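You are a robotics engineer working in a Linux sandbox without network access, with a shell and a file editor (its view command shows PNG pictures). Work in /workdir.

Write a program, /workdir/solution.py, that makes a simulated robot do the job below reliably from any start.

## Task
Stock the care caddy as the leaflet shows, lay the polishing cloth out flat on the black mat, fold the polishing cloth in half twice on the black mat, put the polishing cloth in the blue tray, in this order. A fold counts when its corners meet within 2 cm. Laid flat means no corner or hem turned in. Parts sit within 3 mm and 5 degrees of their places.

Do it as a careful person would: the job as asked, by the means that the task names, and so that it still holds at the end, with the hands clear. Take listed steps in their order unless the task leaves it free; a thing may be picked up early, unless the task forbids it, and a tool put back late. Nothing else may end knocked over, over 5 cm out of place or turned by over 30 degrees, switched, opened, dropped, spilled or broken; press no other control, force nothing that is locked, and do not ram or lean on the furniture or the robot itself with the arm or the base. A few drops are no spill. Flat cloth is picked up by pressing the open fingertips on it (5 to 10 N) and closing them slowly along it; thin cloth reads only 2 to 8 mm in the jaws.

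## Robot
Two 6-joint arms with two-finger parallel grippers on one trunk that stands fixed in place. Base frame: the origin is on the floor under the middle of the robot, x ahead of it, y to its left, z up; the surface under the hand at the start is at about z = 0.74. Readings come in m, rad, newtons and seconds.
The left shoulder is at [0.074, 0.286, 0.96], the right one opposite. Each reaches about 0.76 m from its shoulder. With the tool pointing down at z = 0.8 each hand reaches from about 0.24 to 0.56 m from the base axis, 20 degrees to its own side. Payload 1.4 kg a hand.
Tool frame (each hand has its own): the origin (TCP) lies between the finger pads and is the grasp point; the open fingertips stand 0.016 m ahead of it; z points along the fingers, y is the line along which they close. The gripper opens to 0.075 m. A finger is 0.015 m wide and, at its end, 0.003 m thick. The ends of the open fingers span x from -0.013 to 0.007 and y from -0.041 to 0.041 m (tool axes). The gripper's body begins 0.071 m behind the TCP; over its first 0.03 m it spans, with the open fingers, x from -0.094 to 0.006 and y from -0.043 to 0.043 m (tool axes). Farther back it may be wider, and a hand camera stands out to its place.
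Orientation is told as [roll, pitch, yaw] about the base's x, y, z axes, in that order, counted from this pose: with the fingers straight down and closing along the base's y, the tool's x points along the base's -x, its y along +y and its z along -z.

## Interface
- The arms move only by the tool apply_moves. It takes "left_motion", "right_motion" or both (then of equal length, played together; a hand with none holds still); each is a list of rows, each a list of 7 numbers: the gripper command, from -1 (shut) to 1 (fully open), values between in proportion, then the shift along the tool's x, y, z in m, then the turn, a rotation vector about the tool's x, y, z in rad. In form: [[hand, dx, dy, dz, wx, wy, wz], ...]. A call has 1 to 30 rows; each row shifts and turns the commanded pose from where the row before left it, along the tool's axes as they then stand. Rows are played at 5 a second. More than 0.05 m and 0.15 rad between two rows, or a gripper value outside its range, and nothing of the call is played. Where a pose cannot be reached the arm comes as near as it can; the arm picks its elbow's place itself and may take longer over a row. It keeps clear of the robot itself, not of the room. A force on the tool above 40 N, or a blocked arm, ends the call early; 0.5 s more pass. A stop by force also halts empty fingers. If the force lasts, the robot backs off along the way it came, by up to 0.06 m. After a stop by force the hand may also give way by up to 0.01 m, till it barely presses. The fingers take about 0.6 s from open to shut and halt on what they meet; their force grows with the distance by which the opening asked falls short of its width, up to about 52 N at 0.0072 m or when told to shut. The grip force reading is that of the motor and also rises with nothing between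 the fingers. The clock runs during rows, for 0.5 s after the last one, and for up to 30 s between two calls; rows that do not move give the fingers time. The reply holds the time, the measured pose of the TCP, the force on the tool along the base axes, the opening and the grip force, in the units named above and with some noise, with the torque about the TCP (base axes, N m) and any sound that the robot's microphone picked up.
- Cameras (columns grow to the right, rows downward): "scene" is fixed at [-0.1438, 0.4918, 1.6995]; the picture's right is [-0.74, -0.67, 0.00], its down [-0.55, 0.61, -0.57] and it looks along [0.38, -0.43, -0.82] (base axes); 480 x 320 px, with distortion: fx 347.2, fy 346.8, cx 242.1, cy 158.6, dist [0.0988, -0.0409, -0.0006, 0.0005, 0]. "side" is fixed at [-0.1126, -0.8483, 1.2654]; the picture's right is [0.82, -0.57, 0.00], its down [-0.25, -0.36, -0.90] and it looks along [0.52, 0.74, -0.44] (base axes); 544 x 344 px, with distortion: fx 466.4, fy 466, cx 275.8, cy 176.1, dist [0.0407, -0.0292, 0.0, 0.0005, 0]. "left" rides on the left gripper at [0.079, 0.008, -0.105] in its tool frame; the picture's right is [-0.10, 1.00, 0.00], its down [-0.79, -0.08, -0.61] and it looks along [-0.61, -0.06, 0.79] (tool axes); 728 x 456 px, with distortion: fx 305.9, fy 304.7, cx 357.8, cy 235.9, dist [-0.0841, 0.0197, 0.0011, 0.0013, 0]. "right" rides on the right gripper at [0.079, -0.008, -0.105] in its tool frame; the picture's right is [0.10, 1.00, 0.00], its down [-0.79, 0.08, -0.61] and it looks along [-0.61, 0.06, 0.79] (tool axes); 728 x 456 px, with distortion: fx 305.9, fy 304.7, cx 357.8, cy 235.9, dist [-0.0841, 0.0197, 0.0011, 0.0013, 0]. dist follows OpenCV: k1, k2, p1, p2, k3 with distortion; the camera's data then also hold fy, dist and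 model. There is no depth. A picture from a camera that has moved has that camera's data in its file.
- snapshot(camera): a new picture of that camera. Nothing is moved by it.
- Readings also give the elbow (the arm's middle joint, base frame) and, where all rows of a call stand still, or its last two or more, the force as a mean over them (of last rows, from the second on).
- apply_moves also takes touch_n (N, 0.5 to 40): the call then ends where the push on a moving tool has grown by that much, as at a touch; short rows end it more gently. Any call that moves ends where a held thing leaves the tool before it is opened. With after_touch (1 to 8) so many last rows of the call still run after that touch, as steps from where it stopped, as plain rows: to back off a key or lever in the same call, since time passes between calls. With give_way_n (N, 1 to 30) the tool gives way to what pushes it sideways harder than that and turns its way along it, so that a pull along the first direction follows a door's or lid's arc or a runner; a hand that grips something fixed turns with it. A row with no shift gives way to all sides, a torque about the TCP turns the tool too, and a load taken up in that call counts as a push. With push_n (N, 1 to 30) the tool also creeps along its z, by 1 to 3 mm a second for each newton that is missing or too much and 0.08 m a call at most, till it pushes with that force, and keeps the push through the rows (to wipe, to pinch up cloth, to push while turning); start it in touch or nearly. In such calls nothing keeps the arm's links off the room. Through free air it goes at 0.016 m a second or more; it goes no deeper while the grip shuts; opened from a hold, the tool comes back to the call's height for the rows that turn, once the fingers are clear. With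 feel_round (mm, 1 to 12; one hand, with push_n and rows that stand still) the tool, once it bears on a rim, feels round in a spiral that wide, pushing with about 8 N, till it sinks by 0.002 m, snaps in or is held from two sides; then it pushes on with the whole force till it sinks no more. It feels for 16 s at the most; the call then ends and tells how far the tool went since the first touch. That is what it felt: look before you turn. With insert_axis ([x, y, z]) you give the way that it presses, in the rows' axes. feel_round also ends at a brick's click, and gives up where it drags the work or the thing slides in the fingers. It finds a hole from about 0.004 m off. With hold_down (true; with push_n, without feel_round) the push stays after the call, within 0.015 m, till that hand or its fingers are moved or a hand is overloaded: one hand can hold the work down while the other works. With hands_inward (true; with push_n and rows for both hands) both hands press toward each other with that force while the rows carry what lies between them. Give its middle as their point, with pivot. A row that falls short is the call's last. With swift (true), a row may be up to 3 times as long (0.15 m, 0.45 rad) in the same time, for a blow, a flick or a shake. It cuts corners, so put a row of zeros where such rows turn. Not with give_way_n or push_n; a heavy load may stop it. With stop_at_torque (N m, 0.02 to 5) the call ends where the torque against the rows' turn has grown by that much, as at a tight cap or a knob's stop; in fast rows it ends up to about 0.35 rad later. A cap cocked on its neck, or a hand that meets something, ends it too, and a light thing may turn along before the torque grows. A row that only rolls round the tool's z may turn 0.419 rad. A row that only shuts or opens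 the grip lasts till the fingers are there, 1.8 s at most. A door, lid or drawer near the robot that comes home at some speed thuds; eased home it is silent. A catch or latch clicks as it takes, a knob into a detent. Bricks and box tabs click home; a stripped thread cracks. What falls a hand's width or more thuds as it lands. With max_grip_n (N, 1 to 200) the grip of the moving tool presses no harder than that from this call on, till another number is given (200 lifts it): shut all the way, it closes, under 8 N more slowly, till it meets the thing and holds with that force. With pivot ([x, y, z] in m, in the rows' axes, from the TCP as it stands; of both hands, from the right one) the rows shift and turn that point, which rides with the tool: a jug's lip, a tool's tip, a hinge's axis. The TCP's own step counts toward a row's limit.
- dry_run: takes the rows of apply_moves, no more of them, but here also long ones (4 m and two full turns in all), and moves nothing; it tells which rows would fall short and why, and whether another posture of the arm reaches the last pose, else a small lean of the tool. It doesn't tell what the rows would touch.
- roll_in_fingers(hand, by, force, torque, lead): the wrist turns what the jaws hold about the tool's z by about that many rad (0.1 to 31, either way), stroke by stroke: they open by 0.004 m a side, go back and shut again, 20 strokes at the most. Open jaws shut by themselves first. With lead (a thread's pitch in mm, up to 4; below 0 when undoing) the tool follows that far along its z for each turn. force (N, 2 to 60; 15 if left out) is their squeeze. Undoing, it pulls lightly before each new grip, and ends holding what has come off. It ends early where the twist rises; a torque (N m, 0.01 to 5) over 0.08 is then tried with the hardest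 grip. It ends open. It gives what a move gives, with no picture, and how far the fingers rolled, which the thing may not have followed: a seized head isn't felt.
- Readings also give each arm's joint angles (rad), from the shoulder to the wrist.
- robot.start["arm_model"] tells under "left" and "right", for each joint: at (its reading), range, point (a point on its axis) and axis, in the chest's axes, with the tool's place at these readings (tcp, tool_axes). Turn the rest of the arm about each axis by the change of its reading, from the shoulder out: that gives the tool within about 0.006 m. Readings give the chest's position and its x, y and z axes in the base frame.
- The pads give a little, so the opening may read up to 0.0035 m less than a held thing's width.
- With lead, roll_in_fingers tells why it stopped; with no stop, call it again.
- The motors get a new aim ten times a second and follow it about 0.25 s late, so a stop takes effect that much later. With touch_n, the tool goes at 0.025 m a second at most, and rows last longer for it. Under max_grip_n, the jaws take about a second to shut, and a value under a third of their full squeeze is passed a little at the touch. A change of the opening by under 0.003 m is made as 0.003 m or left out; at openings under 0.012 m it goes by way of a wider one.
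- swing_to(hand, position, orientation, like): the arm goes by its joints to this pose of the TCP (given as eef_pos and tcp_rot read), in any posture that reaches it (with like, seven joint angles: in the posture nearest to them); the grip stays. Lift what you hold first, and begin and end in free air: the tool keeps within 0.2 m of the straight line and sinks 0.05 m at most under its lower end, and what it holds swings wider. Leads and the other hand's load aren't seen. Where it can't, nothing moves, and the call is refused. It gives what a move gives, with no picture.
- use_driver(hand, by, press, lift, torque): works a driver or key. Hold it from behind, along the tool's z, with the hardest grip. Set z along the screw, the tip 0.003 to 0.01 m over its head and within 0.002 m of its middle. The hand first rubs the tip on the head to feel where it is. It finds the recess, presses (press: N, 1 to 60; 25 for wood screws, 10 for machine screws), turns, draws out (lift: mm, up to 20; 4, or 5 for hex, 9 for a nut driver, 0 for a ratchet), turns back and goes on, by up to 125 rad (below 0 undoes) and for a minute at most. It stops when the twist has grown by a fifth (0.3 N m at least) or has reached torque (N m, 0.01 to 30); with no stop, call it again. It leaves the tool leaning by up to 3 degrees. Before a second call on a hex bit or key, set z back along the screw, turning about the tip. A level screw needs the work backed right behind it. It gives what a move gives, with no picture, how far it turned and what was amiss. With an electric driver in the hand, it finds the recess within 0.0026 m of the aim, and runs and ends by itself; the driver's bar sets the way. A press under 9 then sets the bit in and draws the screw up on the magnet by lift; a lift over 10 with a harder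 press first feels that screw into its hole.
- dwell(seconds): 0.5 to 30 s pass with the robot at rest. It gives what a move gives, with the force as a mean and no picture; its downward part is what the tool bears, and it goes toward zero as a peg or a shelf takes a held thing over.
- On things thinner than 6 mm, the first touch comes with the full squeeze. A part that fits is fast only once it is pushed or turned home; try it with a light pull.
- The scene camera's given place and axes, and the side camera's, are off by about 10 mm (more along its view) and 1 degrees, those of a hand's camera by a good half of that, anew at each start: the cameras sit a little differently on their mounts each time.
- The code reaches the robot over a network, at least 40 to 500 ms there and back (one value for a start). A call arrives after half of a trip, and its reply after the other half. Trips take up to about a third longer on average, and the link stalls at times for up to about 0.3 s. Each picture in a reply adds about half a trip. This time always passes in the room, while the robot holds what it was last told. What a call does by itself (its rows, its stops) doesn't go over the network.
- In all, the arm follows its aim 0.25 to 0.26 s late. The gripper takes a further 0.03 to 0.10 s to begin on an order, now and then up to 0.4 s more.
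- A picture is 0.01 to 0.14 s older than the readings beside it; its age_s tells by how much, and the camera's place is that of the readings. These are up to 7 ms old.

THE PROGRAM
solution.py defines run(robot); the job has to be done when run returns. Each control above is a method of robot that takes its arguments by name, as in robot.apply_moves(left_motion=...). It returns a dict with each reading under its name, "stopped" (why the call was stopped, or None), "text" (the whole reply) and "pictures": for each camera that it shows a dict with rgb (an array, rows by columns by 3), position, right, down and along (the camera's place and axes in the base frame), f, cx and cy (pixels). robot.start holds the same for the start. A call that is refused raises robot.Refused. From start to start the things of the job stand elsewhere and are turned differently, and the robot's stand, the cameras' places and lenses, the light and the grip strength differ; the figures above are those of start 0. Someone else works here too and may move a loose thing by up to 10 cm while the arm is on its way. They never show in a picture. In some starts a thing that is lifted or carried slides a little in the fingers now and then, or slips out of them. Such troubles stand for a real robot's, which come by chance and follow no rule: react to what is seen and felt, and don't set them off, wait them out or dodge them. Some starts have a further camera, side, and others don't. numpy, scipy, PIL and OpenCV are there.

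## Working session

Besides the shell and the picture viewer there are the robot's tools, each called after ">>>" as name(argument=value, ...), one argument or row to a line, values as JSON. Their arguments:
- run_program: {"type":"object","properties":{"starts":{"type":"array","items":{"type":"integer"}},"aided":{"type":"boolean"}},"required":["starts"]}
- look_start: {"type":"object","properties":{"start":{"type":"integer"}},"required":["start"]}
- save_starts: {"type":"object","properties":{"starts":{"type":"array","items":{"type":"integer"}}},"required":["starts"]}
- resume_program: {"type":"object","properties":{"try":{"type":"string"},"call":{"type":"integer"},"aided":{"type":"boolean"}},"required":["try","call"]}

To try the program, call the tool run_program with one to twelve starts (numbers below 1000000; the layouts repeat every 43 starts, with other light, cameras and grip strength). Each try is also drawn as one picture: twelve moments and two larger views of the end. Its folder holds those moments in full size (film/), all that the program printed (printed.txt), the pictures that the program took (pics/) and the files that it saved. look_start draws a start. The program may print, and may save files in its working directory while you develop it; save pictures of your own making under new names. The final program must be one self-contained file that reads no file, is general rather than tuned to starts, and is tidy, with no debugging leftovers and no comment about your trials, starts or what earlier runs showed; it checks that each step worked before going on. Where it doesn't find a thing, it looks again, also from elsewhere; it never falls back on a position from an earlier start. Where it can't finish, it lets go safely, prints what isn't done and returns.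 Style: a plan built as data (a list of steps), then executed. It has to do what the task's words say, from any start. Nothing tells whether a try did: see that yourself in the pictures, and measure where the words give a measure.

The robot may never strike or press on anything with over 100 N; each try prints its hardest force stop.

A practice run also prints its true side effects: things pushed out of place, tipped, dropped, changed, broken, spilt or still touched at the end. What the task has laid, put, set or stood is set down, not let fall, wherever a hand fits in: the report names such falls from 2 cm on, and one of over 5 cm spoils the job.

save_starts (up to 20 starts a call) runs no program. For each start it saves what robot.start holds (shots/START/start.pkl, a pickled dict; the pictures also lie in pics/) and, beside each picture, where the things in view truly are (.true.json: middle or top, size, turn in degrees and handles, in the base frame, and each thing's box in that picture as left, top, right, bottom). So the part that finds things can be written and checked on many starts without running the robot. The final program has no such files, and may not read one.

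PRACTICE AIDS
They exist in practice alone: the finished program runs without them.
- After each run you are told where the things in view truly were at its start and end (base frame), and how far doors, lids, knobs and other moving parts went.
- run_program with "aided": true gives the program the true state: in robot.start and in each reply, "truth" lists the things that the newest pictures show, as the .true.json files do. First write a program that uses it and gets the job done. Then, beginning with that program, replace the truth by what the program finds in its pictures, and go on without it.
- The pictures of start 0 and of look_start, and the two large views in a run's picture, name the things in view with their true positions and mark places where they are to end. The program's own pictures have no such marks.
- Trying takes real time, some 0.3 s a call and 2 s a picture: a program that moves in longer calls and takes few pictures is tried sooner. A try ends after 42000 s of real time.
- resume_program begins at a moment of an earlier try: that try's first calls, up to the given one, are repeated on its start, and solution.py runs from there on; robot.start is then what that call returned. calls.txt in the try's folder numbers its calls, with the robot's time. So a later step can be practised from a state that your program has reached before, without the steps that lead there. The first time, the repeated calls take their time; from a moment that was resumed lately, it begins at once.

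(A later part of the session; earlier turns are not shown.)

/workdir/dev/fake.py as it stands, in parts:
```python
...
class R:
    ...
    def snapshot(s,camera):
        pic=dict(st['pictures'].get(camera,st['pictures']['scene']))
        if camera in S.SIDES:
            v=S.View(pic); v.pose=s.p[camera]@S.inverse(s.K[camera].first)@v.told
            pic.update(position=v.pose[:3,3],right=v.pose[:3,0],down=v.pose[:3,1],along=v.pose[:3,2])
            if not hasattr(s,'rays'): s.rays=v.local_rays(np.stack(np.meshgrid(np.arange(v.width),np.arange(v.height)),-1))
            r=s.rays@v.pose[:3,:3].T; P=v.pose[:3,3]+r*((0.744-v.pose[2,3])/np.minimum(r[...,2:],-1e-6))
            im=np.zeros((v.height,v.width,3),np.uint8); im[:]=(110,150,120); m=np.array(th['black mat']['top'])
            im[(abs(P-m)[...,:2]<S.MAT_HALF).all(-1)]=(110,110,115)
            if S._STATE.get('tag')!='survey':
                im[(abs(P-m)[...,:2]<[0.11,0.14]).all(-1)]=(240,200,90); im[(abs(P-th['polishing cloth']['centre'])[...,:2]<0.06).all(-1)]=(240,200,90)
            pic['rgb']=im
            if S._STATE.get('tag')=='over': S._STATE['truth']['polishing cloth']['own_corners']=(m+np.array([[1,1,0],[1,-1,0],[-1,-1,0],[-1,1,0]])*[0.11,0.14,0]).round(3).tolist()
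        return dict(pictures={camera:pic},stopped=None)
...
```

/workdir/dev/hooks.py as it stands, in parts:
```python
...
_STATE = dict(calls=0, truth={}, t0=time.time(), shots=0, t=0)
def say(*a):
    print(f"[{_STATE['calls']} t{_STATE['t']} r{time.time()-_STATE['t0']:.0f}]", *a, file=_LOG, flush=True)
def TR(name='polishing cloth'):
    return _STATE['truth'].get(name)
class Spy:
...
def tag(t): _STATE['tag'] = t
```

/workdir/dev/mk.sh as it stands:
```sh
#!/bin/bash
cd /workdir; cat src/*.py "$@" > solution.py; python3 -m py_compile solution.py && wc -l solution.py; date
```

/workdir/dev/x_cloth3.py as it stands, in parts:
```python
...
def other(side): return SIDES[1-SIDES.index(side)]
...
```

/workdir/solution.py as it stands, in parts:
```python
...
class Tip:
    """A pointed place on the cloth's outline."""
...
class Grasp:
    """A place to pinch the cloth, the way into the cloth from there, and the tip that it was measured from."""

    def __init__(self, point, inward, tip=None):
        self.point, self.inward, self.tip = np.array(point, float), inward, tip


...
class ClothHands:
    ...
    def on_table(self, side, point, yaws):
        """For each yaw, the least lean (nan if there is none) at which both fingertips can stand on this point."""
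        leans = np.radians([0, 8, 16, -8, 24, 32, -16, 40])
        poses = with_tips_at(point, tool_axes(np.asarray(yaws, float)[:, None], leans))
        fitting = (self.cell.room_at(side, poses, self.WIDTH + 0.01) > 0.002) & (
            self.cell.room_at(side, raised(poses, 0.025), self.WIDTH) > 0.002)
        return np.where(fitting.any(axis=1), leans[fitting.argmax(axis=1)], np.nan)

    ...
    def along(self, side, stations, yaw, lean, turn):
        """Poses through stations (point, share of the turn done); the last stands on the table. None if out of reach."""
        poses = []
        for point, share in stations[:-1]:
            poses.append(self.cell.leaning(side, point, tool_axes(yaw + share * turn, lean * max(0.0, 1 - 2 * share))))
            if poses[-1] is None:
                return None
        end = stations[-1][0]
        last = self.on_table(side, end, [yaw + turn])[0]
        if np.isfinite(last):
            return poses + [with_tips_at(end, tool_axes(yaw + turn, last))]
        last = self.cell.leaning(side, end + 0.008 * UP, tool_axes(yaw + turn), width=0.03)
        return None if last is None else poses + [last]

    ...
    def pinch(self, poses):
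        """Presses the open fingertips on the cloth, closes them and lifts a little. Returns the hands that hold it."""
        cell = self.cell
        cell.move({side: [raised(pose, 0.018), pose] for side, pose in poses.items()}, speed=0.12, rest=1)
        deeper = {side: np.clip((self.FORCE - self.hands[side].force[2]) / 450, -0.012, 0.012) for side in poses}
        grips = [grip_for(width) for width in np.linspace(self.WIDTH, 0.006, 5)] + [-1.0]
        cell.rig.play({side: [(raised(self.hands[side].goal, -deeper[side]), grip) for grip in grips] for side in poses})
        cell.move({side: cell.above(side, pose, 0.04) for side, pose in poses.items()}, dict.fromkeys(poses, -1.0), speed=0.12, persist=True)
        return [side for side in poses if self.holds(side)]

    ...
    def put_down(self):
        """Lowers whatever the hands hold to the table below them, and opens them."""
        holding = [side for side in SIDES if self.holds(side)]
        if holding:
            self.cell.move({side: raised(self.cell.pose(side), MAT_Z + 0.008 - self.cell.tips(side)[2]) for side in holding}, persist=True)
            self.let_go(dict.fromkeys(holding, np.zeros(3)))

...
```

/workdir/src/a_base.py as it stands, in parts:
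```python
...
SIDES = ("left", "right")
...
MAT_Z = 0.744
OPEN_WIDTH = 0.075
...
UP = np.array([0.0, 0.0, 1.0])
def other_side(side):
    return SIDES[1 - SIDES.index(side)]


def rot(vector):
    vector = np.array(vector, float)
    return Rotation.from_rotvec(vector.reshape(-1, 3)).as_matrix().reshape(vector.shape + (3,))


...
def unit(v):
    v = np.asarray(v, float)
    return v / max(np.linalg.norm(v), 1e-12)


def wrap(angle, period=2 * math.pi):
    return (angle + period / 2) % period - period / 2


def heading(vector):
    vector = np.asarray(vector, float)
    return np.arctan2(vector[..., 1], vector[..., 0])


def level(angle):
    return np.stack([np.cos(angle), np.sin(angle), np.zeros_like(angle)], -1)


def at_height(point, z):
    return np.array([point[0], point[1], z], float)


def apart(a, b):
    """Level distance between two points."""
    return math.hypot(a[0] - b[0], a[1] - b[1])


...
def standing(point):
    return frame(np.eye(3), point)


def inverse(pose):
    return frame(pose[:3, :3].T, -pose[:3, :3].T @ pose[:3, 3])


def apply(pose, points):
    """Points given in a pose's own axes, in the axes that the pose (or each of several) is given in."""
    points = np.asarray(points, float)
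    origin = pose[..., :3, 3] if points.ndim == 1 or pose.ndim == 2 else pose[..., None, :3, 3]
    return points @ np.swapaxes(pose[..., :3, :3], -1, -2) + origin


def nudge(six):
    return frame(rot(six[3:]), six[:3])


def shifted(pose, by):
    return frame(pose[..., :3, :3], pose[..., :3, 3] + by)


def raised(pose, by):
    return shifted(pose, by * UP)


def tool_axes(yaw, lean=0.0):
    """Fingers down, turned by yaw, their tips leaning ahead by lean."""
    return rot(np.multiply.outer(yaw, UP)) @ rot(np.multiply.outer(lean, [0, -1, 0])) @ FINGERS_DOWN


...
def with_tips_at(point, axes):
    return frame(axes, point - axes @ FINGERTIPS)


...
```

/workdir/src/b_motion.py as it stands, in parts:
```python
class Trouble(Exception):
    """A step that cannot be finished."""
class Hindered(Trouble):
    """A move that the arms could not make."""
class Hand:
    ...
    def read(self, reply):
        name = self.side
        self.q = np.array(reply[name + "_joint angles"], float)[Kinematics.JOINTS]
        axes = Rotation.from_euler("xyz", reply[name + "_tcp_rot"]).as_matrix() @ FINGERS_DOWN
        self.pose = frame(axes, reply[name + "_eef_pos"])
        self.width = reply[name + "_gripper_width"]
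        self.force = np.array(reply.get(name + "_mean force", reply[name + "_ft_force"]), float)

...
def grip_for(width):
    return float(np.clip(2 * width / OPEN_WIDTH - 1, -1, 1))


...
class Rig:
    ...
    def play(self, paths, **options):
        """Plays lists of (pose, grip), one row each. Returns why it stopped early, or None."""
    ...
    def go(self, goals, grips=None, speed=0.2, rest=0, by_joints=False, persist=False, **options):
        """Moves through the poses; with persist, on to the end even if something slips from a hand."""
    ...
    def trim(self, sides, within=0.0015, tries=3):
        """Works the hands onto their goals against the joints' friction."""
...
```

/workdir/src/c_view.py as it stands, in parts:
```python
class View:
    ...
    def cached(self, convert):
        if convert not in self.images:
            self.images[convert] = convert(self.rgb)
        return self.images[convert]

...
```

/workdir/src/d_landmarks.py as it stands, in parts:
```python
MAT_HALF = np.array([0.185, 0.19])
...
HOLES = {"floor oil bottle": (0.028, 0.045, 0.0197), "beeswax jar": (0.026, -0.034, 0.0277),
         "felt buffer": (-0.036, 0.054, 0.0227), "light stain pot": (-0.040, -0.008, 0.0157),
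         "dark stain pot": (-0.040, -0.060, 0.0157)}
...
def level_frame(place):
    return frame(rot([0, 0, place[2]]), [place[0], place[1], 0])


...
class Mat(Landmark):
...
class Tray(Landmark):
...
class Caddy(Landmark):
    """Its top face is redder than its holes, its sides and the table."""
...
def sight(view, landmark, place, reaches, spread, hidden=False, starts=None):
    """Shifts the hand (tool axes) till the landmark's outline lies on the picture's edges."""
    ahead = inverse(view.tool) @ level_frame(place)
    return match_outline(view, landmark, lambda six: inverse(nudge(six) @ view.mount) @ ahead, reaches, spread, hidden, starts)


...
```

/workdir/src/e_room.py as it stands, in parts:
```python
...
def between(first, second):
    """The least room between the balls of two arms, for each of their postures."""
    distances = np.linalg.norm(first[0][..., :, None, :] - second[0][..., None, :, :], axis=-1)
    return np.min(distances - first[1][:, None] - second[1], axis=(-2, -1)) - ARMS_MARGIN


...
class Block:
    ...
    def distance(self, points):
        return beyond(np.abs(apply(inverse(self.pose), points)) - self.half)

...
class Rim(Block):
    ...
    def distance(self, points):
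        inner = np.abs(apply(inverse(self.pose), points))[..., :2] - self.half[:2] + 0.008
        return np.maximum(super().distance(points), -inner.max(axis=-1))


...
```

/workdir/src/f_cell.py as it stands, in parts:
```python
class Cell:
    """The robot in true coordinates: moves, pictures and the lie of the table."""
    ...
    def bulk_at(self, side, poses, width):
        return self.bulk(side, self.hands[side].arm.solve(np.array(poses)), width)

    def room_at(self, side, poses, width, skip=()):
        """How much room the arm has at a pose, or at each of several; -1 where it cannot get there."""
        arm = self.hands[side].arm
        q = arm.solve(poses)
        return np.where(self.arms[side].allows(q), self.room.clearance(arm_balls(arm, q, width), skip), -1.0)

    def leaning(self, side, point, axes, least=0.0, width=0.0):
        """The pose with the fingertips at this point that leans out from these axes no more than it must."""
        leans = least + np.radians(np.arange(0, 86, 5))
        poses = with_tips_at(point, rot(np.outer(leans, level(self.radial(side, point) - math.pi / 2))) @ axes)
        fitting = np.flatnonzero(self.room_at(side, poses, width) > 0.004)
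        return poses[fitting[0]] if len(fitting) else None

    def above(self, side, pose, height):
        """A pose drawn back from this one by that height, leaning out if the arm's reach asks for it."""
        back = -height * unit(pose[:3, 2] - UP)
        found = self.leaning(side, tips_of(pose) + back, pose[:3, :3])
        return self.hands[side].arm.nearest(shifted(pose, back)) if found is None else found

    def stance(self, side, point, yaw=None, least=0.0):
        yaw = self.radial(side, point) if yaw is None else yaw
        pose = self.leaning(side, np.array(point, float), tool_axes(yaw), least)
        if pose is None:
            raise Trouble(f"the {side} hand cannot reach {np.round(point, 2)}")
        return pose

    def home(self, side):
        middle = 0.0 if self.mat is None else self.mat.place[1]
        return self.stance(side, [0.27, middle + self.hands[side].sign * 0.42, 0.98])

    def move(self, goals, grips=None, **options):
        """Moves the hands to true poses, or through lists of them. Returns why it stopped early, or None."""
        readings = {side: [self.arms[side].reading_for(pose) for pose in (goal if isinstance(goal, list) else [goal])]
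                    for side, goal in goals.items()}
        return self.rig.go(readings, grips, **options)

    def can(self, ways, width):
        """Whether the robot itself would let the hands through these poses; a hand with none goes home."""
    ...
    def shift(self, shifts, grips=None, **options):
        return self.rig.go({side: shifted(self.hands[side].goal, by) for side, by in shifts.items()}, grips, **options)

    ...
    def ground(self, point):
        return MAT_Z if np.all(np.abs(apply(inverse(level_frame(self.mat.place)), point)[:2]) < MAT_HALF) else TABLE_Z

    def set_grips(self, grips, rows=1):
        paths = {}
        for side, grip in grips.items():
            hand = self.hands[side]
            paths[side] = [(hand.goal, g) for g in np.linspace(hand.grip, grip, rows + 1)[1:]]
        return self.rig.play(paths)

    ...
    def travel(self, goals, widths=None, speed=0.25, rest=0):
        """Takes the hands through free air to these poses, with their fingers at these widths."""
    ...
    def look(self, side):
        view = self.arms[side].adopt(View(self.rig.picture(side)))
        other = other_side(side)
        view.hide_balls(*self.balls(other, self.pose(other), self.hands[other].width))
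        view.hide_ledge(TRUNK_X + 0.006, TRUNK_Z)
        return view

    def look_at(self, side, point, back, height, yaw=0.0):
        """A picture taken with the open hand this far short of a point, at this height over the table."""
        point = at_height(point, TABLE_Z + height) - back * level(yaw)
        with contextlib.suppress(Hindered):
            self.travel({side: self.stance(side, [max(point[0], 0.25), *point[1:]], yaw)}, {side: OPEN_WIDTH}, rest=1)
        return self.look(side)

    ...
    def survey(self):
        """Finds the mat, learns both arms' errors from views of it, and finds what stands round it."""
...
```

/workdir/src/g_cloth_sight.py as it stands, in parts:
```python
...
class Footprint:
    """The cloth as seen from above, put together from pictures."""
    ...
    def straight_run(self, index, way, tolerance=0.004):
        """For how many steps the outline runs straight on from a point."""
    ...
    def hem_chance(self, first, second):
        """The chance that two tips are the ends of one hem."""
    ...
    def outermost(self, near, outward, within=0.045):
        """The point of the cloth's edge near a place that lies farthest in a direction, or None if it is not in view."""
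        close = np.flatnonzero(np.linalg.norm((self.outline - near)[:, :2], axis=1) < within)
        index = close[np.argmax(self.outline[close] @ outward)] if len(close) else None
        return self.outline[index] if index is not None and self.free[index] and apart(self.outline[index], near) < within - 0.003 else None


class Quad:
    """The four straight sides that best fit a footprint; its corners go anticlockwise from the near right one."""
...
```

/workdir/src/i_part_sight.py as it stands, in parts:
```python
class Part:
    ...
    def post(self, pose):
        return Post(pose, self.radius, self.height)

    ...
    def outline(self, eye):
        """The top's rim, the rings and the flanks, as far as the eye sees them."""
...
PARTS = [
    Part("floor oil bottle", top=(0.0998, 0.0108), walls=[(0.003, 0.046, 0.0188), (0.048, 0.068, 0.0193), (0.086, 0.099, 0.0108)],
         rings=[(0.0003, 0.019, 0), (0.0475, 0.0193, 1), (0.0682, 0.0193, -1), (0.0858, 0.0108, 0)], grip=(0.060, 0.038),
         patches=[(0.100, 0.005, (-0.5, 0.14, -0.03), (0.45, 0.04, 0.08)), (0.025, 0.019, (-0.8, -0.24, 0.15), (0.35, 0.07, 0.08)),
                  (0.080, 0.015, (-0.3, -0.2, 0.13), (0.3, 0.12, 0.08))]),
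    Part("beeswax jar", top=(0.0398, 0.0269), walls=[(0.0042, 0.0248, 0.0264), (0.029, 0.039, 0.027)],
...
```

```bash
cd /workdir && cat > src/h_cloth_hands.py <<'E'


class Grasp:
    """A place to pinch the cloth, the way into the cloth from there, and the tip that it was measured from."""

    def __init__(self, point, inward, tip=None):
        self.point, self.inward, self.tip = np.array(point, float), inward, tip


class Track:
    """One hand's way with the cloth: its poses from the pinch on, and how far it turns on the way."""

    def __init__(self, side, grasp, cost, poses, turn=0.0):
        self.side, self.grasp, self.cost, self.poses, self.turn = side, grasp, cost, poses, turn
        self.bulk = None

    def inward(self):
        return rot(self.turn * UP) @ self.grasp.inward


class ClothHands:
    """Finding the cloth, and pinching, sliding and releasing it."""

    WIDTH, FORCE, DEPTH = 0.045, 7.0, 0.026

    def __init__(self, cell):
        self.cell, self.hands = cell, cell.hands
        self.seen = None

    @property
    def middle(self):
        return at_height(self.cell.mat.place, MAT_Z)

    def on_ground(self, point):
        return at_height(point, self.cell.ground(point))

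    def footprint(self, views, centre, half, step=0.001):
        things = [thing for name, thing in self.cell.room.things.items() if name in HOLES or name in ("caddy", "leaflet")]
        return Footprint(views, centre, half, self.cell.ground(centre) + 0.003, things, step)

    def close_up(self, side, centre, half=0.1):
        return self.footprint([self.cell.look(side)], centre, half)

    def view_of_mat(self, side):
        """A picture, set right by the mat's edges where it shows them."""
        view, mat = self.cell.look(side), self.cell.mat
        cloth = ndimage.binary_dilation(view.cached(clothiness) > 0.7, iterations=6)
        seen = sight(view, mat, mat.place, (10, 5, 3), [0.008] * 3 + [0.015] * 3, cloth)
        if seen and seen[2] > 0.6:
            view.pose = view.tool @ nudge(seen[0]) @ view.mount
        return view

    def look_round(self, centre, views):
        """The cloth near this point, from as many more pictures as it takes to see all its edge."""
        side = "left" if centre[1] > self.middle[1] else "right"
        for back, yaw in [(0.16, -0.35), (0.13, 0.45), (0.05, -1.1), (0.05, 1.1)]:
            views = views + [self.cell.look_at(side, centre, back, 0.22, yaw)]
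            cloth = self.footprint(views, centre, 0.26)
            if len(views) > 1 and cloth.free.all():
                break
        return cloth

    def find(self):
        """Looks for the cloth on the mat, and round the mat if it is not there."""
        cell, (x, y, _) = self.cell, self.middle
        with contextlib.suppress(Hindered):
            cell.travel({side: cell.stance(side, [max(x - 0.06, 0.27), y + hand.sign * 0.21, 1.06], -hand.sign * 0.9)
                         for side, hand in self.hands.items()}, dict.fromkeys(SIDES, OPEN_WIDTH), rest=1)
        views = [self.view_of_mat(side) for side in SIDES]
        rough = self.footprint(views, self.middle, 0.56, 0.004)
        places = [rough.middle] * bool(rough.area > 0.006) + list(self.middle + [[0.12, 0.36, 0], [-0.1, 0.36, 0], [0, -0.3, 0], [-0.15, 0, 0]])
        for place in places:
            on_mat = cell.ground(place) == MAT_Z
            self.seen = self.footprint(views, place, 0.28)
            if not (on_mat and self.seen.area > 0.006 and self.seen.free.all()):
                self.seen = self.look_round(place, views * on_mat)
            if self.seen.area > 0.006:
                return self.seen
        raise Trouble("the polishing cloth was not found")

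    def on_mat(self):
        return bool(np.all(np.abs(apply(inverse(level_frame(self.cell.mat.place)), self.seen.outline)[:, :2]) < MAT_HALF))

    def holds(self, side):
        return self.hands[side].grip < -0.9 and 0.0005 < self.hands[side].width < 0.03

    def on_table(self, side, point, yaws, width):
        """For each yaw, the least lean (nan if there is none) at which both fingertips can stand on this point."""
        leans = np.radians([0, 8, 16, -8, 24, 32, -16, 40])
        poses = with_tips_at(point, tool_axes(np.asarray(yaws, float)[:, None], leans))
        fitting = (self.cell.room_at(side, poses, width + 0.005) > 0.002) & (self.cell.room_at(side, raised(poses, 0.025), width) > 0.002)
        return np.where(fitting.any(axis=1), leans[fitting.argmax(axis=1)], np.nan)

    def options(self, side, point, ridge, width=WIDTH):
        """Ways to set the fingers on a point, as (cost, yaw, lean); best with the ridge between them along that heading."""
        radial = self.cell.radial(side, point)
        yaws = radial + wrap(ridge - radial + np.radians(np.arange(0, 360, 15)))
        return sorted((0.5 * abs(wrap(yaw - ridge, math.pi)) + 0.8 * abs(lean) + 0.1 * abs(yaw - radial), yaw, lean)
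                      for yaw, lean in zip(yaws, self.on_table(side, point, yaws, width)) if np.isfinite(lean))

    def along(self, side, stations, yaw, lean, turn):
        """Poses through stations (point, share of the turn done); the last stands on the table. None if out of reach."""
        poses = []
        for point, share in stations[:-1]:
            poses.append(self.cell.leaning(side, point, tool_axes(yaw + share * turn, lean * max(0.0, 1 - 2 * share))))
            if poses[-1] is None:
                return None
        end = stations[-1][0]
        last = self.on_table(side, end, [yaw + turn], 0.03)[0]
        if np.isfinite(last):
            return poses + [with_tips_at(end, tool_axes(yaw + turn, last))]
        last = self.cell.leaning(side, end + 0.008 * UP, tool_axes(yaw + turn), width=0.03)
        return None if last is None else poses + [last]

    def track(self, side, grasp, option, stations, turn=0.0):
        cost, yaw, lean = option
        poses = self.along(side, stations, yaw, lean, turn) if stations else []
        if poses is None:
            return None
        poses = [with_tips_at(grasp.point, tool_axes(yaw, lean))] + poses
        return Track(side, grasp, cost + 0.8 * math.acos(min(1.0, -poses[-1][2, 2])) + 3 * abs(poses[-1][2, 1]), poses, turn)

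    def teams(self, tracks, count=3):
        """The cheapest few choices (cost, a track for each hand that has any) in which the arms keep clear of each other."""
        waiting = {side: [Track(side, None, 0.0, [self.cell.home(side)])] for side in SIDES if side not in tracks}
        pairs = itertools.product(*[filter(None, {**tracks, **waiting}[side]) for side in SIDES])
        found = []
        for pair in sorted(pairs, key=lambda pair: pair[0].cost + pair[1].cost):
            for track in pair:
                track.bulk = track.bulk or self.cell.bulk_at(track.side, track.poses, self.WIDTH)
            if between(pair[0].bulk, pair[1].bulk).min() > 0.012:
                found.append((pair[0].cost + pair[1].cost, [track for track in pair if track.grasp]))
                if len(found) == count:
                    break
        return found

    def pick(self, teams, width=WIDTH):
        """The cheapest of these teams that the robot itself lets through."""
        for _, team in sorted(teams, key=lambda team: team[0])[:8]:
            if self.cell.can({track.side: track.poses for track in team}, width):
                return team
        raise Hindered("the hands cannot get at the cloth there")

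    def hover(self, poses, width, height=0.065):
        """Brings the fingers over these poses at that width; a hand with none goes home."""
        cell = self.cell
        goals = {side: cell.above(side, poses[side], height) if side in poses else cell.home(side) for side in SIDES}
        cell.travel(goals, dict.fromkeys(poses, width), rest=1)

    def press(self, poses, forces):
        """Sets the fingertips down at these poses, and leans on them with about these forces."""
        cell = self.cell
        cell.move({side: [raised(pose, 0.018), raised(pose, 0.008)] for side, pose in poses.items()}, speed=0.12, rest=1)
        cell.rig.trim(list(poses))
        cell.move(poses, speed=0.12, rest=2)
        cell.shift({side: np.clip((self.hands[side].force[2] - force) / 450, -0.012, 0.012) * UP
                    for side, force in zip(poses, np.resize(forces, len(poses)))}, rest=1)

    def pinch(self, poses, width=WIDTH, force=FORCE, lift=0.04):
        """Presses the open fingertips on the cloth, closes them and lifts a little. Returns the hands that hold it."""
        cell, hands = self.cell, {side: self.hands[side] for side in poses}
        self.press(poses, force)
        grips = [grip_for(w) for w in np.linspace(width, 0.006, round(width / 0.009))] + [-1.0]
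        for _ in range(2):
            if not cell.rig.play({side: [(hand.goal, grip) for grip in grips if grip <= max(hand.grip, -1.0)] for side, hand in hands.items()}):
                break
        cell.move({side: cell.above(side, pose, lift) for side, pose in poses.items()}, dict.fromkeys(poses, -1.0), speed=0.12, persist=True)
        return [side for side in poses if self.holds(side)]

    def lift_off(self, sides):
        self.cell.move({side: self.cell.above(side, self.cell.pose(side), 0.06) for side in sides}, persist=True)

    def let_go(self, inwards, width=WIDTH, wipe=0.0):
        """Opens the fingers on the table, the inner one staying where it is; wipes outward by so much, and lifts them."""
        cell, paths = self.cell, {}
        high = {side: cell.tips(side)[2] - MAT_Z - 0.008 for side in inwards if cell.tips(side)[2] > MAT_Z + 0.03 and self.holds(side)}
        if high:
            cell.move({side: raised(cell.pose(side), -height) for side, height in high.items()}, speed=0.12, persist=True)
        for side, inward in inwards.items():
            closing = cell.pose(side)[:3, 1] * [1, 1, 0]
            away = -width / 2 * (closing @ inward) * closing
            paths[side] = [(shifted(self.hands[side].goal, share * away), grip_for(share * width)) for share in (0.25, 0.5, 0.75, 1, 1)]
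        if cell.rig.play(paths):
            cell.set_grips(dict.fromkeys(inwards, grip_for(width)), 3)
        if wipe:
            cell.shift({side: 0.006 * UP - wipe * inward for side, inward in inwards.items()}, speed=0.06)
        self.lift_off(inwards)

    def put_down(self):
        """Lowers whatever the hands hold to the table below them, and opens them."""
        holding = [side for side in SIDES if self.holds(side)]
        if holding:
            self.let_go(dict.fromkeys(holding, np.zeros(3)))

    def strokes(self, side, start, end):
        """Tracks on which the shut fingertips slide along the table from start to end."""
        far = max((start, end), key=lambda point: apart(point, self.hands[side].arm.base))
        tracks = [Track(side, Grasp(start, unit(start - end)), cost, [with_tips_at(point, tool_axes(yaw, lean)) for point in (start, end)])
                  for cost, yaw, lean in self.options(side, far, self.cell.radial(side, far), 0.01)[:9]]
        return [track for track in tracks if self.cell.room_at(side, np.array(track.poses), 0.01).min() > 0.002]

    def slide(self, team, forces):
        """Presses the shut fingertips on the cloth and slides them along their tracks."""
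        self.press({track.side: track.poses[0] for track in team}, forces)
        self.cell.shift({track.side: (track.poses[1] - track.poses[0])[:3, 3] for track in team}, speed=0.06, rest=1)
        self.lift_off([track.side for track in team])
E
cat > src/k_spreading.py <<'E'


class Spreading(ClothHands):
    """Laying the cloth out flat: hanging it up and laying it down till it is open, then seeing to its corners."""

    SIDE_LENGTH, HANG = 0.283, 0.265
    CORNER_HANDS = ("right", "right", "left", "left")

    def __init__(self, cell):
        super().__init__(cell)
        self.luck = np.random.default_rng(0)
        self.spent, self.tried, self.areas = [], [], []

    def best_place(self):
        """Where on the mat the middle of the open cloth is easiest to reach."""
        return np.clip([0.42, 0.0, MAT_Z], self.middle - [0.028, 0.02, 0], self.middle + [0.028, 0.02, 0])

    def is_flat(self):
        if self.seen is None or self.seen.area < 0.078 or not self.on_mat():
            return False
        quad = Quad(self.seen)
        return quad.missing.max() < 0.01 and quad.sides.min() > 0.274 and abs(quad.yaw) < 0.25 and apart(quad.middle, self.best_place()) < 0.05

    def grasp(self, tip):
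        return Grasp(self.on_ground(tip.point + self.DEPTH * tip.inward), tip.inward, tip.point)

    def aim(self, side, tip):
        """How far a close picture shows a tip of the cloth from where it was seen."""
        cloth = self.close_up(side, tip)
        if np.min(np.linalg.norm((cloth.outline - tip)[:, :2], axis=1), initial=1) > 0.022:
            raise Hindered("the cloth is not where it was seen")
        return min([(near.point - tip) * [1, 1, 0] for near in cloth.tips() if apart(near.point, tip) < 0.025], key=np.linalg.norm, default=0.0)

    def take(self, team):
        """Pinches with each hand, and once more with one that missed."""
        self.hover({track.side: track.poses[0] for track in team}, self.WIDTH)
        for deeper in (0.0, 0.008):
            held = self.pinch({track.side: shifted(track.poses[0], self.aim(track.side, track.grasp.tip) + deeper * track.grasp.inward)
                               for track in team})
            team = [track for track in team if track.side not in held]
            if not team:
                return
            self.cell.move({track.side: self.cell.above(track.side, track.poses[0], 0.065) for track in team},
                           {track.side: grip_for(self.WIDTH) for track in team}, rest=2)
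        raise Hindered("the cloth did not come up in the fingers")

    def stretch(self):
        """Draws the hands apart till the cloth is taut between them; returns their distance."""
        def spread():
            return apart(self.cell.tips("left"), self.cell.tips("right"))

        asked = spread()
        while asked < 0.44 and all(self.holds(side) for side in SIDES):
            stopped = self.cell.shift({side: [0, hand.sign * 0.012, 0] for side, hand in self.hands.items()}, speed=0.1)
            asked += 0.024
            pull = (self.hands["right"].force[1] - self.hands["left"].force[1]) / 2
            if stopped or (asked - spread() > 0.015 and pull > 2.3) or asked - spread() > 0.035:
                return spread() - 0.006 - 0.002 * max(pull - 2, 0)
        return spread()

    @staticmethod
    def descent(start, end, hang):
        """Points from which a hanging cloth lands with its tail at start, and is drawn out and dragged on to end."""
        along, length = unit((end - start) * [1, 1, 0]), apart(start, end)
        profile = [(0.0, 1.08), (0.04, 0.92), (0.2, 0.76), (0.55, 0.5), (0.88, 0.25), (1.04, 0.13)]
        points = [at_height(start + min(run * hang, length - 0.03) * along, MAT_Z + rise * hang) for run, rise in profile]
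        return points + [at_height(end - 0.008 * along, MAT_Z + 0.018), end]

    def laying(self, side, width, way):
        """One hand's stations as both lay down a cloth held this wide, away from the robot (way 1) or toward it."""
        end = self.best_place() + [0.125 * way, self.hands[side].sign * width / 2, 0.001]
        start = np.array([max(self.middle[0] - 0.26, 0.2) if way > 0 else self.middle[0] + 0.2, *end[1:]])
        return [(point, 1.0) for point in self.descent(start, end, self.HANG)]

    def hanging_teams(self, pair, width):
        """Teams that take the cloth by a left and a right place, turn it square and lay it down as it trails."""
        edge, low = pair[0].point - pair[1].point, (pair[0].point + pair[1].point) / 2
        swing = wrap(math.pi / 2 - heading(edge))
        options = [self.options(side, grasp.point, heading(grasp.inward))[:9] for side, grasp in zip(SIDES, pair)]
        trailing = np.cross(unit(edge), self.seen.middle - low)[2]
        teams = []
        for way in (1, -1) if abs(swing) < 2.1 else ():
            tracks = {}
            for side, grasp, choices in zip(SIDES, pair, options):
                sign, laying = self.hands[side].sign, self.laying(side, width, way)
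                top = np.array([min(laying[0][0][0], 0.55), self.best_place()[1], 1.07])
                stations = [(at_height(low + share * (top - low), low[2] + share ** 0.6 * (top[2] - low[2]))
                             + sign * (0.5 - 0.04 * share) * rot(share * swing * UP) @ edge, share) for share in (0.15, 0.4, 0.7, 1.0)]
                askew = wrap(heading(grasp.inward) - heading(-sign * edge))
                tracks[side] = [self.track(side, grasp, option, stations + laying, swing + np.clip(askew, -1, 1) - askew) for option in choices]
            teams += [(cost + 0.3 * abs(swing) + np.clip(-60 * way * trailing, 0, 3), team) for cost, team in self.teams(tracks)]
        return teams

    def hang(self, first, second, width):
        """Takes the cloth up taut between both hands, and lays it down on the mat."""
        cell = self.cell
        team = self.pick([team for pair in ((first, second), (second, first)) for team in self.hanging_teams(pair, width) if team[0] < 3.5])
        yield
        self.take(team)
        cell.move({track.side: track.poses[1:5] for track in team}, persist=True)
        width, way = self.stretch(), np.sign(team[0].poses[-1][0, 3] - self.middle[0])
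        poses = {track.side: self.along(track.side, self.laying(track.side, width, way), heading(track.poses[0][:3, 1]) - math.pi / 2 + track.turn, 0, 0)
                 for track in team}
        if None in poses.values() or not cell.can(poses, 0.0):
            poses = {track.side: track.poses[5:] for track in team}
        cell.move(poses, speed=0.15, persist=True)
        self.spent = [cell.tips(side) for side in SIDES]
        self.let_go({track.side: track.inward() for track in team})

    def drape(self, grasp, hang=0.37):
        """Hangs the cloth from one place and draws it out across the mat."""
        teams = []
        for side in SIDES:
            options, tracks = self.options(side, grasp.point, heading(grasp.inward))[:4], []
            for direction in np.radians([-90, -115, -70, 90, 115, 70]):
                along, turn = level(direction), wrap(direction + math.pi - heading(grasp.inward))
                end = self.middle + 0.004 * UP + 0.4 * hang * along + [np.clip(0.41 - self.middle[0], -0.05, 0.05), 0, 0]
                descent = self.descent(end - 1.2 * hang * along, end, hang)
                tail = np.array([at_height(point, MAT_Z + 0.01) for point in descent[:3]])
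                snags = sum(thing.distance(tail).min() < 0.03 for thing in self.cell.room.things.values())
                stations = [(at_height(grasp.point + share * (descent[0] - grasp.point), grasp.point[2] + share ** 0.5 * hang), share)
                            for share in (0.1, 0.35, 0.65)] + [(point, 1.0) for point in descent]
                tracks += [self.track(side, grasp, (cost + (1.1 - part) * abs(turn) + snags + abs(along[0]) / 2, yaw, lean), stations, part * turn)
                           for cost, yaw, lean in options for part in (1.0, 0.5)]
            teams += self.teams({side: tracks})
        track, = self.pick(teams)
        yield
        self.take([track])
        self.cell.move({track.side: track.poses[1:]}, persist=True)
        self.spent = []
        self.let_go({track.side: track.inward()})

    def beside(self, tip):
        """A grasp some way along the longer straight edge that runs from a tip, or None if it has no such edge."""
        run, way = max((self.seen.straight_run(tip.index, way), way) for way in (-1, 1))
        index = tip.index + way * min(run - 12, 110)
        inward = np.cross(UP, unit(self.seen.at(index + 10) - self.seen.at(index - 10)))
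        return Grasp(self.on_ground(self.seen.at(index) + 0.016 * inward), unit(inward + tip.inward), tip.point) if run > 70 else None

    def liftings(self):
        """Ways to take the cloth up and lay it down again, as (promise, action, its grasps)."""
        cloth = self.seen
        tips = cloth.tips()
        stuck = len(self.areas) > 3 and max(self.areas[-3:]) < min(max(self.areas[:-3]) + 0.003, 0.06)
        rim = [Tip(cloth.at(i), np.cross(UP, unit(cloth.at(i + 15) - cloth.at(i - 15))), i, 0.03) for i in range(0, len(cloth.outline), 90)]
        found = [((0.6 if stuck else 0.1) * tip.chance, self.drape, [self.grasp(tip)]) for tip in tips + rim]
        for first, second in itertools.combinations(tips, 2) if self.cell.ground(cloth.middle) == MAT_Z else ():
            length = apart(first.point, second.point)
            if 0.15 < length <= 0.31:
                found.append((cloth.hem_chance(first, second), self.hang, [self.grasp(first), self.grasp(second), 0.24]))
            for end, corner in ((first, second), (second, first)) if length > 0.29 and cloth.area < 0.06 else ():
                if self.beside(corner):
                    found.append((0.4 * corner.chance, self.hang, [self.grasp(end), self.beside(corner), 0.3]))
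        return found

    def freshness(self, grasps):
        """Less than 1 for places at which the cloth was last held, or could not be taken."""
        used = [sum(apart(grasp.point, point) < 0.05 for point in self.spent) for grasp in grasps if isinstance(grasp, Grasp)]
        return 0.8 ** sum(used) * 0.3 ** min(used)

    def pull_corners(self, ends):
        """Presses each hand on a corner and draws it out; ends tells where each lies, its way inward and where it belongs."""
        def team_for(tips, inset=0.018):
            return self.pick(self.teams({side: self.strokes(side, at_height(tips[side] + inset * inward, MAT_Z), at_height(goal + inset * inward, MAT_Z))
                                         for side, (_, inward, goal) in ends.items()}), 0.0)

        self.hover({track.side: track.poses[0] for track in team_for({side: end[0] for side, end in ends.items()})}, 0.05, 0.08)
        tips = {side: self.close_up(side, tip).outermost(tip, -inward) for side, (tip, inward, _) in ends.items()}
        if any(tip is None for tip in tips.values()):
            raise Hindered("the cloth is not where it was seen")
        team = team_for(tips)
        self.hover({track.side: track.poses[0] for track in team}, 0.0, 0.035)
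        self.slide(team, 5.0)

    def tauten(self, quad):
        """Draws out both diagonals, and with that moves the cloth toward its best place."""
        off = self.best_place() - quad.middle
        middle, yaw = quad.middle + off * min(1.0, 0.04 / np.linalg.norm(off)), quad.yaw - np.clip(quad.yaw, -0.2, 0.2)
        outwards = level(yaw + np.radians([-135, -45, 45, 135]))
        goals, tips = middle + (self.SIDE_LENGTH / math.sqrt(2) + 0.014) * outwards, quad.corners
        for diagonal in sorted([(0, 2), (1, 3)], key=lambda pair: apart(*quad.corners[list(pair)])):
            self.pull_corners({self.CORNER_HANDS[i]: (tips[i], -outwards[i], goals[i]) for i in diagonal})
            tips = middle + (quad.corners - quad.middle) @ rot((quad.yaw - yaw) * UP)

    def untuck(self, quad, i):
        """Lifts a corner that is tucked under, and sets it down moving inward so that the mat strokes it open."""
        side, corner, inward = self.CORNER_HANDS[i], quad.corners[i], quad.inwards[i]
        grasp = Grasp(at_height(corner + max(2 * quad.missing[i] + 0.012, 0.045) * inward, MAT_Z), inward)
        stations = [(grasp.point + run * inward + rise * UP, 0.0) for run, rise in [(0.0, 0.05), (0.008, 0.028), (0.024, 0.01), (0.04, -0.001)]]
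        track, = self.pick(self.teams({side: [self.track(side, grasp, option, stations) for option in self.options(side, grasp.point, heading(inward))[:6]]}))
        self.hover({side: track.poses[0]}, self.WIDTH)
        self.aim(side, corner + quad.missing[i] * inward)
        self.pinch({side: track.poses[0]}, lift=0.02)
        self.cell.move({side: track.poses[1:]}, speed=0.08, persist=True, rest=1)
        self.let_go({side: inward})
        self.pull_corners({side: (corner + 0.04 * inward, inward, corner - 0.005 * inward)})

    def turn_out(self, quad, i):
        """Wipes a corner that is turned over outward, while the other hand holds the cloth down."""
        side, corner, inward = self.CORNER_HANDS[i], at_height(quad.corners[i], MAT_Z), quad.inwards[i]
        anchor = corner + 0.3 * inward
        team = self.pick(self.teams({side: self.strokes(side, corner + (2 * quad.missing[i] + 0.022) * inward, corner - 0.01 * inward),
                                     other_side(side): self.strokes(other_side(side), anchor, anchor)}), 0.0)
        self.hover({track.side: track.poses[0] for track in team}, 0.0)
        self.aim(side, corner + quad.missing[i] * inward)
        self.slide(team, [3.0 if track.side == side else 10.0 for track in team])

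    def dress(self):
        """Does the next thing for a nearly flat cloth that has not been tried since it was laid; false if none is left."""
        quad = Quad(self.seen) if self.seen.area > 0.072 else None
        if quad is None or quad.sides.min() < 0.245 or quad.missing.max() > 0.035 or abs(quad.yaw) > 0.5:
            return False
        turned = [i for i in np.argsort(-quad.missing) if quad.missing[i] >= 0.01]
        remedies = [(remedy, i) for remedy in (self.untuck, self.turn_out) for i in turned]
        remedies.insert(len(turned) if quad.sides.min() > 0.268 else 0, (self.tauten,))
        for remedy in remedies:
            if self.tried.count(remedy) < (1 if turned else 2):
                self.tried.append(remedy)
                say('  act', remedy[0].__name__, remedy[1:])
                remedy[0](quad, *remedy[1:])
                return True
        return False

    def lift(self):
        """Takes the cloth up and lays it down again, in the most promising way that the hands can go."""
        self.areas.append(self.seen.area)
        chosen = sorted(((promise * self.freshness(grasps) * self.luck.uniform(0.8, 1.2), action, grasps)
                         for promise, action, grasps in self.liftings()), key=lambda choice: -choice[0])
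        for promise, action, grasps in chosen[:14]:
            moves = action(*grasps)
            try:
                next(moves)
            except Hindered:
                say('  no plan', action.__name__, round(promise, 2)); continue
            say('  act', action.__name__, round(promise, 2), [label(g) for g in grasps])
            self.spent += [grasp.point for grasp in grasps[:2]]
            self.tried = []
            return next(moves, None)
        raise Trouble("the polishing cloth lies where the hands cannot take it")

    def spread(self):
        if not self.dress():
            self.lift()
E
cat > src/l_folding.py <<'E'


class Folding(Spreading):
    """Folding the flat cloth twice, each time by lifting its middle line and laying it down doubled, and putting it away."""

    # The way of the fingers as they lay a doubled cloth down, as (distance before the end, height).
    FIRST_LAYING = [(0.21, 0.185), (0.205, 0.135), (0.19, 0.115), (0.13, 0.105), (0.07, 0.06), (0.03, 0.025), (0.008, 0.012), (0, 0.004)]
    SECOND_LAYING = [(0.195, 0.15), (0.19, 0.105), (0.175, 0.09), (0.13, 0.075), (0.085, 0.045), (0.06, 0.025), (0.008, 0.016), (0, 0.008)]

    def corners_from(self, side, corners, middle):
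        """These corners as a close picture shows them, and the footprint in it."""
        cloth = self.close_up(side, middle, 0.24)
        found = [cloth.outermost(corner, unit(corner - middle)) for corner in corners]
        if any(corner is None for corner in found):
            raise Hindered("the cloth is not where it was seen")
        return np.array(found), cloth

    def fold_once(self):
        """Both hands lift the cloth by the middles of its side hems, and lay it down with the fold away from the robot."""
        cell, quad = self.cell, Quad(self.seen)
        ahead, left = level(quad.yaw), level(quad.yaw + math.pi / 2)
        hems = {"left": quad.corners[2:], "right": quad.corners[:2]}
        end = np.array([max(self.middle[0], 0.42), self.best_place()[1], MAT_Z])
        tracks = {}
        for side, hand in self.hands.items():
            grasp = Grasp(at_height(hems[side].mean(axis=0) - 0.012 * hand.sign * left, MAT_Z), -ahead)
            aside = hand.sign * (apart(grasp.point, quad.middle) + 0.004)
            stations = [(grasp.point + rise * UP, 0.0) for rise in (0.07, 0.13, 0.185)]
            stations += [(end + [-back, aside, rise], 1.0) for back, rise in self.FIRST_LAYING]
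            tracks[side] = [self.track(side, grasp, (cost + 3 * abs(wrap(yaw - heading(left), math.pi)) + 2 * (hand.sign * math.sin(yaw) > 0), yaw, lean),
                                       stations, -quad.yaw) for cost, yaw, lean in self.options(side, grasp.point, heading(left))]
        team = self.pick(self.teams(tracks, 6))
        say('  team', [(round(t.cost, 2), round(math.degrees(heading(t.poses[0][:3, 1]))) - 90) for t in team])
        self.hover({track.side: track.poses[0] for track in team}, self.WIDTH, 0.11)
        for track in team:
            corners, _ = self.corners_from(track.side, hems[track.side], quad.middle)
            off = ahead * ((corners.mean(axis=0) - track.grasp.point) @ ahead)
            track.poses[:4] = [shifted(pose, off) for pose in track.poses[:4]]
        if len(self.pinch({track.side: track.poses[0] for track in team}, lift=0.03)) < 2:
            raise Hindered("the cloth did not come up in the fingers")
        cell.move({track.side: track.poses[1:] for track in team}, speed=0.13, persist=True)
        self.let_go({track.side: track.inward() for track in team}, wipe=0.025)

    def across_strip(self, side, quad, depth):
        """From a close picture, the point on the halved cloth's middle line this far in from its open edge, and that line."""
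        corners, cloth = self.corners_from(side, quad.corners[[0, 3]], quad.middle)
        ahead = np.cross(unit(corners[1] - corners[0]), UP)
        edge = cloth.outline[np.abs((cloth.outline - corners.mean(axis=0)) @ np.cross(UP, ahead)) < 0.03]
        return at_height(corners.mean(axis=0) + (np.min((edge - corners.mean(axis=0)) @ ahead) + depth) * ahead, MAT_Z), ahead

    def second_fold(self, sides, point, ahead, width):
        """The track on which one of these hands lifts the halved cloth by this point and lays it down doubled."""
        end = np.array([point[0], self.middle[1] + 0.1, MAT_Z])
        stations = [(point + rise * UP, 0.0) for rise in (0.06, 0.11, 0.15)] + [(end + [0, -back, rise], 1.0) for back, rise in self.SECOND_LAYING]
        teams = []
        for side in sides:
            options = [option for option in self.options(side, point, heading(ahead), width) if abs(wrap(option[1] - heading(ahead), math.pi)) < 0.01]
            teams += self.teams({side: [self.track(side, Grasp(point, -np.cross(UP, ahead)), option, stations, -heading(ahead)) for option in options]})
        return self.pick(teams, width)[0]

    def fold_again(self):
        """One hand raises a ridge of both layers across the middle, takes that, and lays the cloth down with the fold to the left."""
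        cell, quad = self.cell, Quad(self.seen)
        depth = quad.size[0] - 0.012
        track = self.second_fold(SIDES, at_height(quad.middle, MAT_Z), level(quad.yaw), 0.05)
        side = track.side
        self.hover({side: shifted(track.poses[0], -0.012 * level(quad.yaw))}, OPEN_WIDTH, 0.12)
        point, ahead = self.across_strip(side, quad, depth)
        lean = self.on_table(side, point, [heading(ahead)], OPEN_WIDTH)[0]
        if not np.isfinite(lean):
            raise Hindered("the hand cannot get at the fold")
        pose = with_tips_at(point, tool_axes(heading(ahead), lean))
        cell.move({side: cell.above(side, pose, 0.04)})
        if not self.pinch({side: pose}, OPEN_WIDTH):
            raise Hindered("the cloth did not come up in the fingers")
        cell.move({side: raised(pose, 0.02)}, persist=True)
        cell.set_grips({side: grip_for(0.04)}, 3)
        cell.move({side: [cell.above(side, pose, 0.1), cell.above(side, shifted(pose, -0.04 * ahead), 0.11)]}, {side: grip_for(0.05)}, rest=1)
        quad.corners += 0.03 * np.outer([1, 0, 0, -1], np.cross(UP, ahead))
        track = self.second_fold([side], *self.across_strip(side, quad, 0.07), 0.05)
        if not self.pinch({side: track.poses[0]}, 0.05, 3.0, 0.03):
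            raise Hindered("the cloth did not come up in the fingers")
        say('  jaw', self.hands[side].width)
        cell.move({side: track.poses[1:]}, speed=0.13, persist=True)
        self.let_go({side: track.inward()}, wipe=0.025)

    def square_up(self, corner, inward, width=0.07):
        """Closes the fingers part way on a stack of corners from both sides, which pushes the layers into line."""
        cell, point = self.cell, at_height(corner + 0.017 * inward, MAT_Z)
        teams = [team for side in SIDES for team in self.teams(
            {side: [self.track(side, Grasp(point, inward), option, []) for option in self.options(side, point, heading(inward), width)
                    if abs(wrap(option[1] - heading(inward), math.pi)) < 0.3]})]
        track, = self.pick(teams, width)
        self.hover({track.side: track.poses[0]}, width)
        (tip,), _ = self.corners_from(track.side, [corner], corner + 0.05 * inward)
        self.press({track.side: shifted(track.poses[0], (tip - corner) * [1, 1, 0] - 0.003 * inward)}, 6.0)
        cell.set_grips({track.side: grip_for(0.016)}, round(width / 0.009))
        cell.set_grips({track.side: grip_for(0.045)}, 3)
        self.lift_off([track.side])

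    def find_tray(self):
        view = self.cell.look_at("left", self.cell.tray.place, 0.04, 0.26)
        self.cell.tray = self.cell.find(Tray, "left", [view], ndimage.binary_dilation(view.cached(clothiness) > 0.7, iterations=4))
        return view

    def put_away(self):
        """The left hand takes the folded cloth by the corner where both folds meet, and draws it over the rim into the tray."""
        cell, side, quad = self.cell, "left", Quad(self.seen)
        self.find_tray()
        corner, outward = quad.corners[2], -quad.inwards[2]
        grasp, way = Grasp(at_height(corner - 0.026 * outward, MAT_Z), -outward), level(wrap(cell.tray.place[2], math.pi / 2) + math.pi / 4)
        end = at_height(cell.tray.place, MAT_Z) + 0.088 * way
        stations = [(grasp.point + share * (end - 0.09 * way - grasp.point) + rise * UP, share)
                    for share, rise in ((0.15, 0.05), (0.6, 0.055), (1.0, 0.055))]
        stations += [(end - back * way + rise * UP, 1.0) for back, rise in ((0.04, 0.04), (0.005, 0.025), (0.0, 0.008))]
        track, = self.pick(self.teams({side: [self.track(side, grasp, option, stations, wrap(heading(way) - heading(outward)))
                                              for option in self.options(side, grasp.point, heading(outward), 0.06)[:8]]}), 0.03)
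        self.hover({side: track.poses[0]}, 0.06)
        (tip,), _ = self.corners_from(side, [corner], quad.middle)
        if not self.pinch({side: shifted(track.poses[0], (tip + 0.004 * outward - corner) * [1, 1, 0])}, 0.06, 6.0, 0.025):
            raise Hindered("the cloth did not come up in the fingers")
        cell.move({side: track.poses[1:]}, speed=0.13, persist=True)
        self.let_go({side: np.zeros(3)}, 0.03)
E
cat > dev/x_c.py <<'E'

I = lambda v: str((np.array(v)*1000).round().astype(int).tolist()).replace(' ', '')
def corners(): return np.array(TR()['own_corners'])
def label(g):
    if not isinstance(g, Grasp): return g
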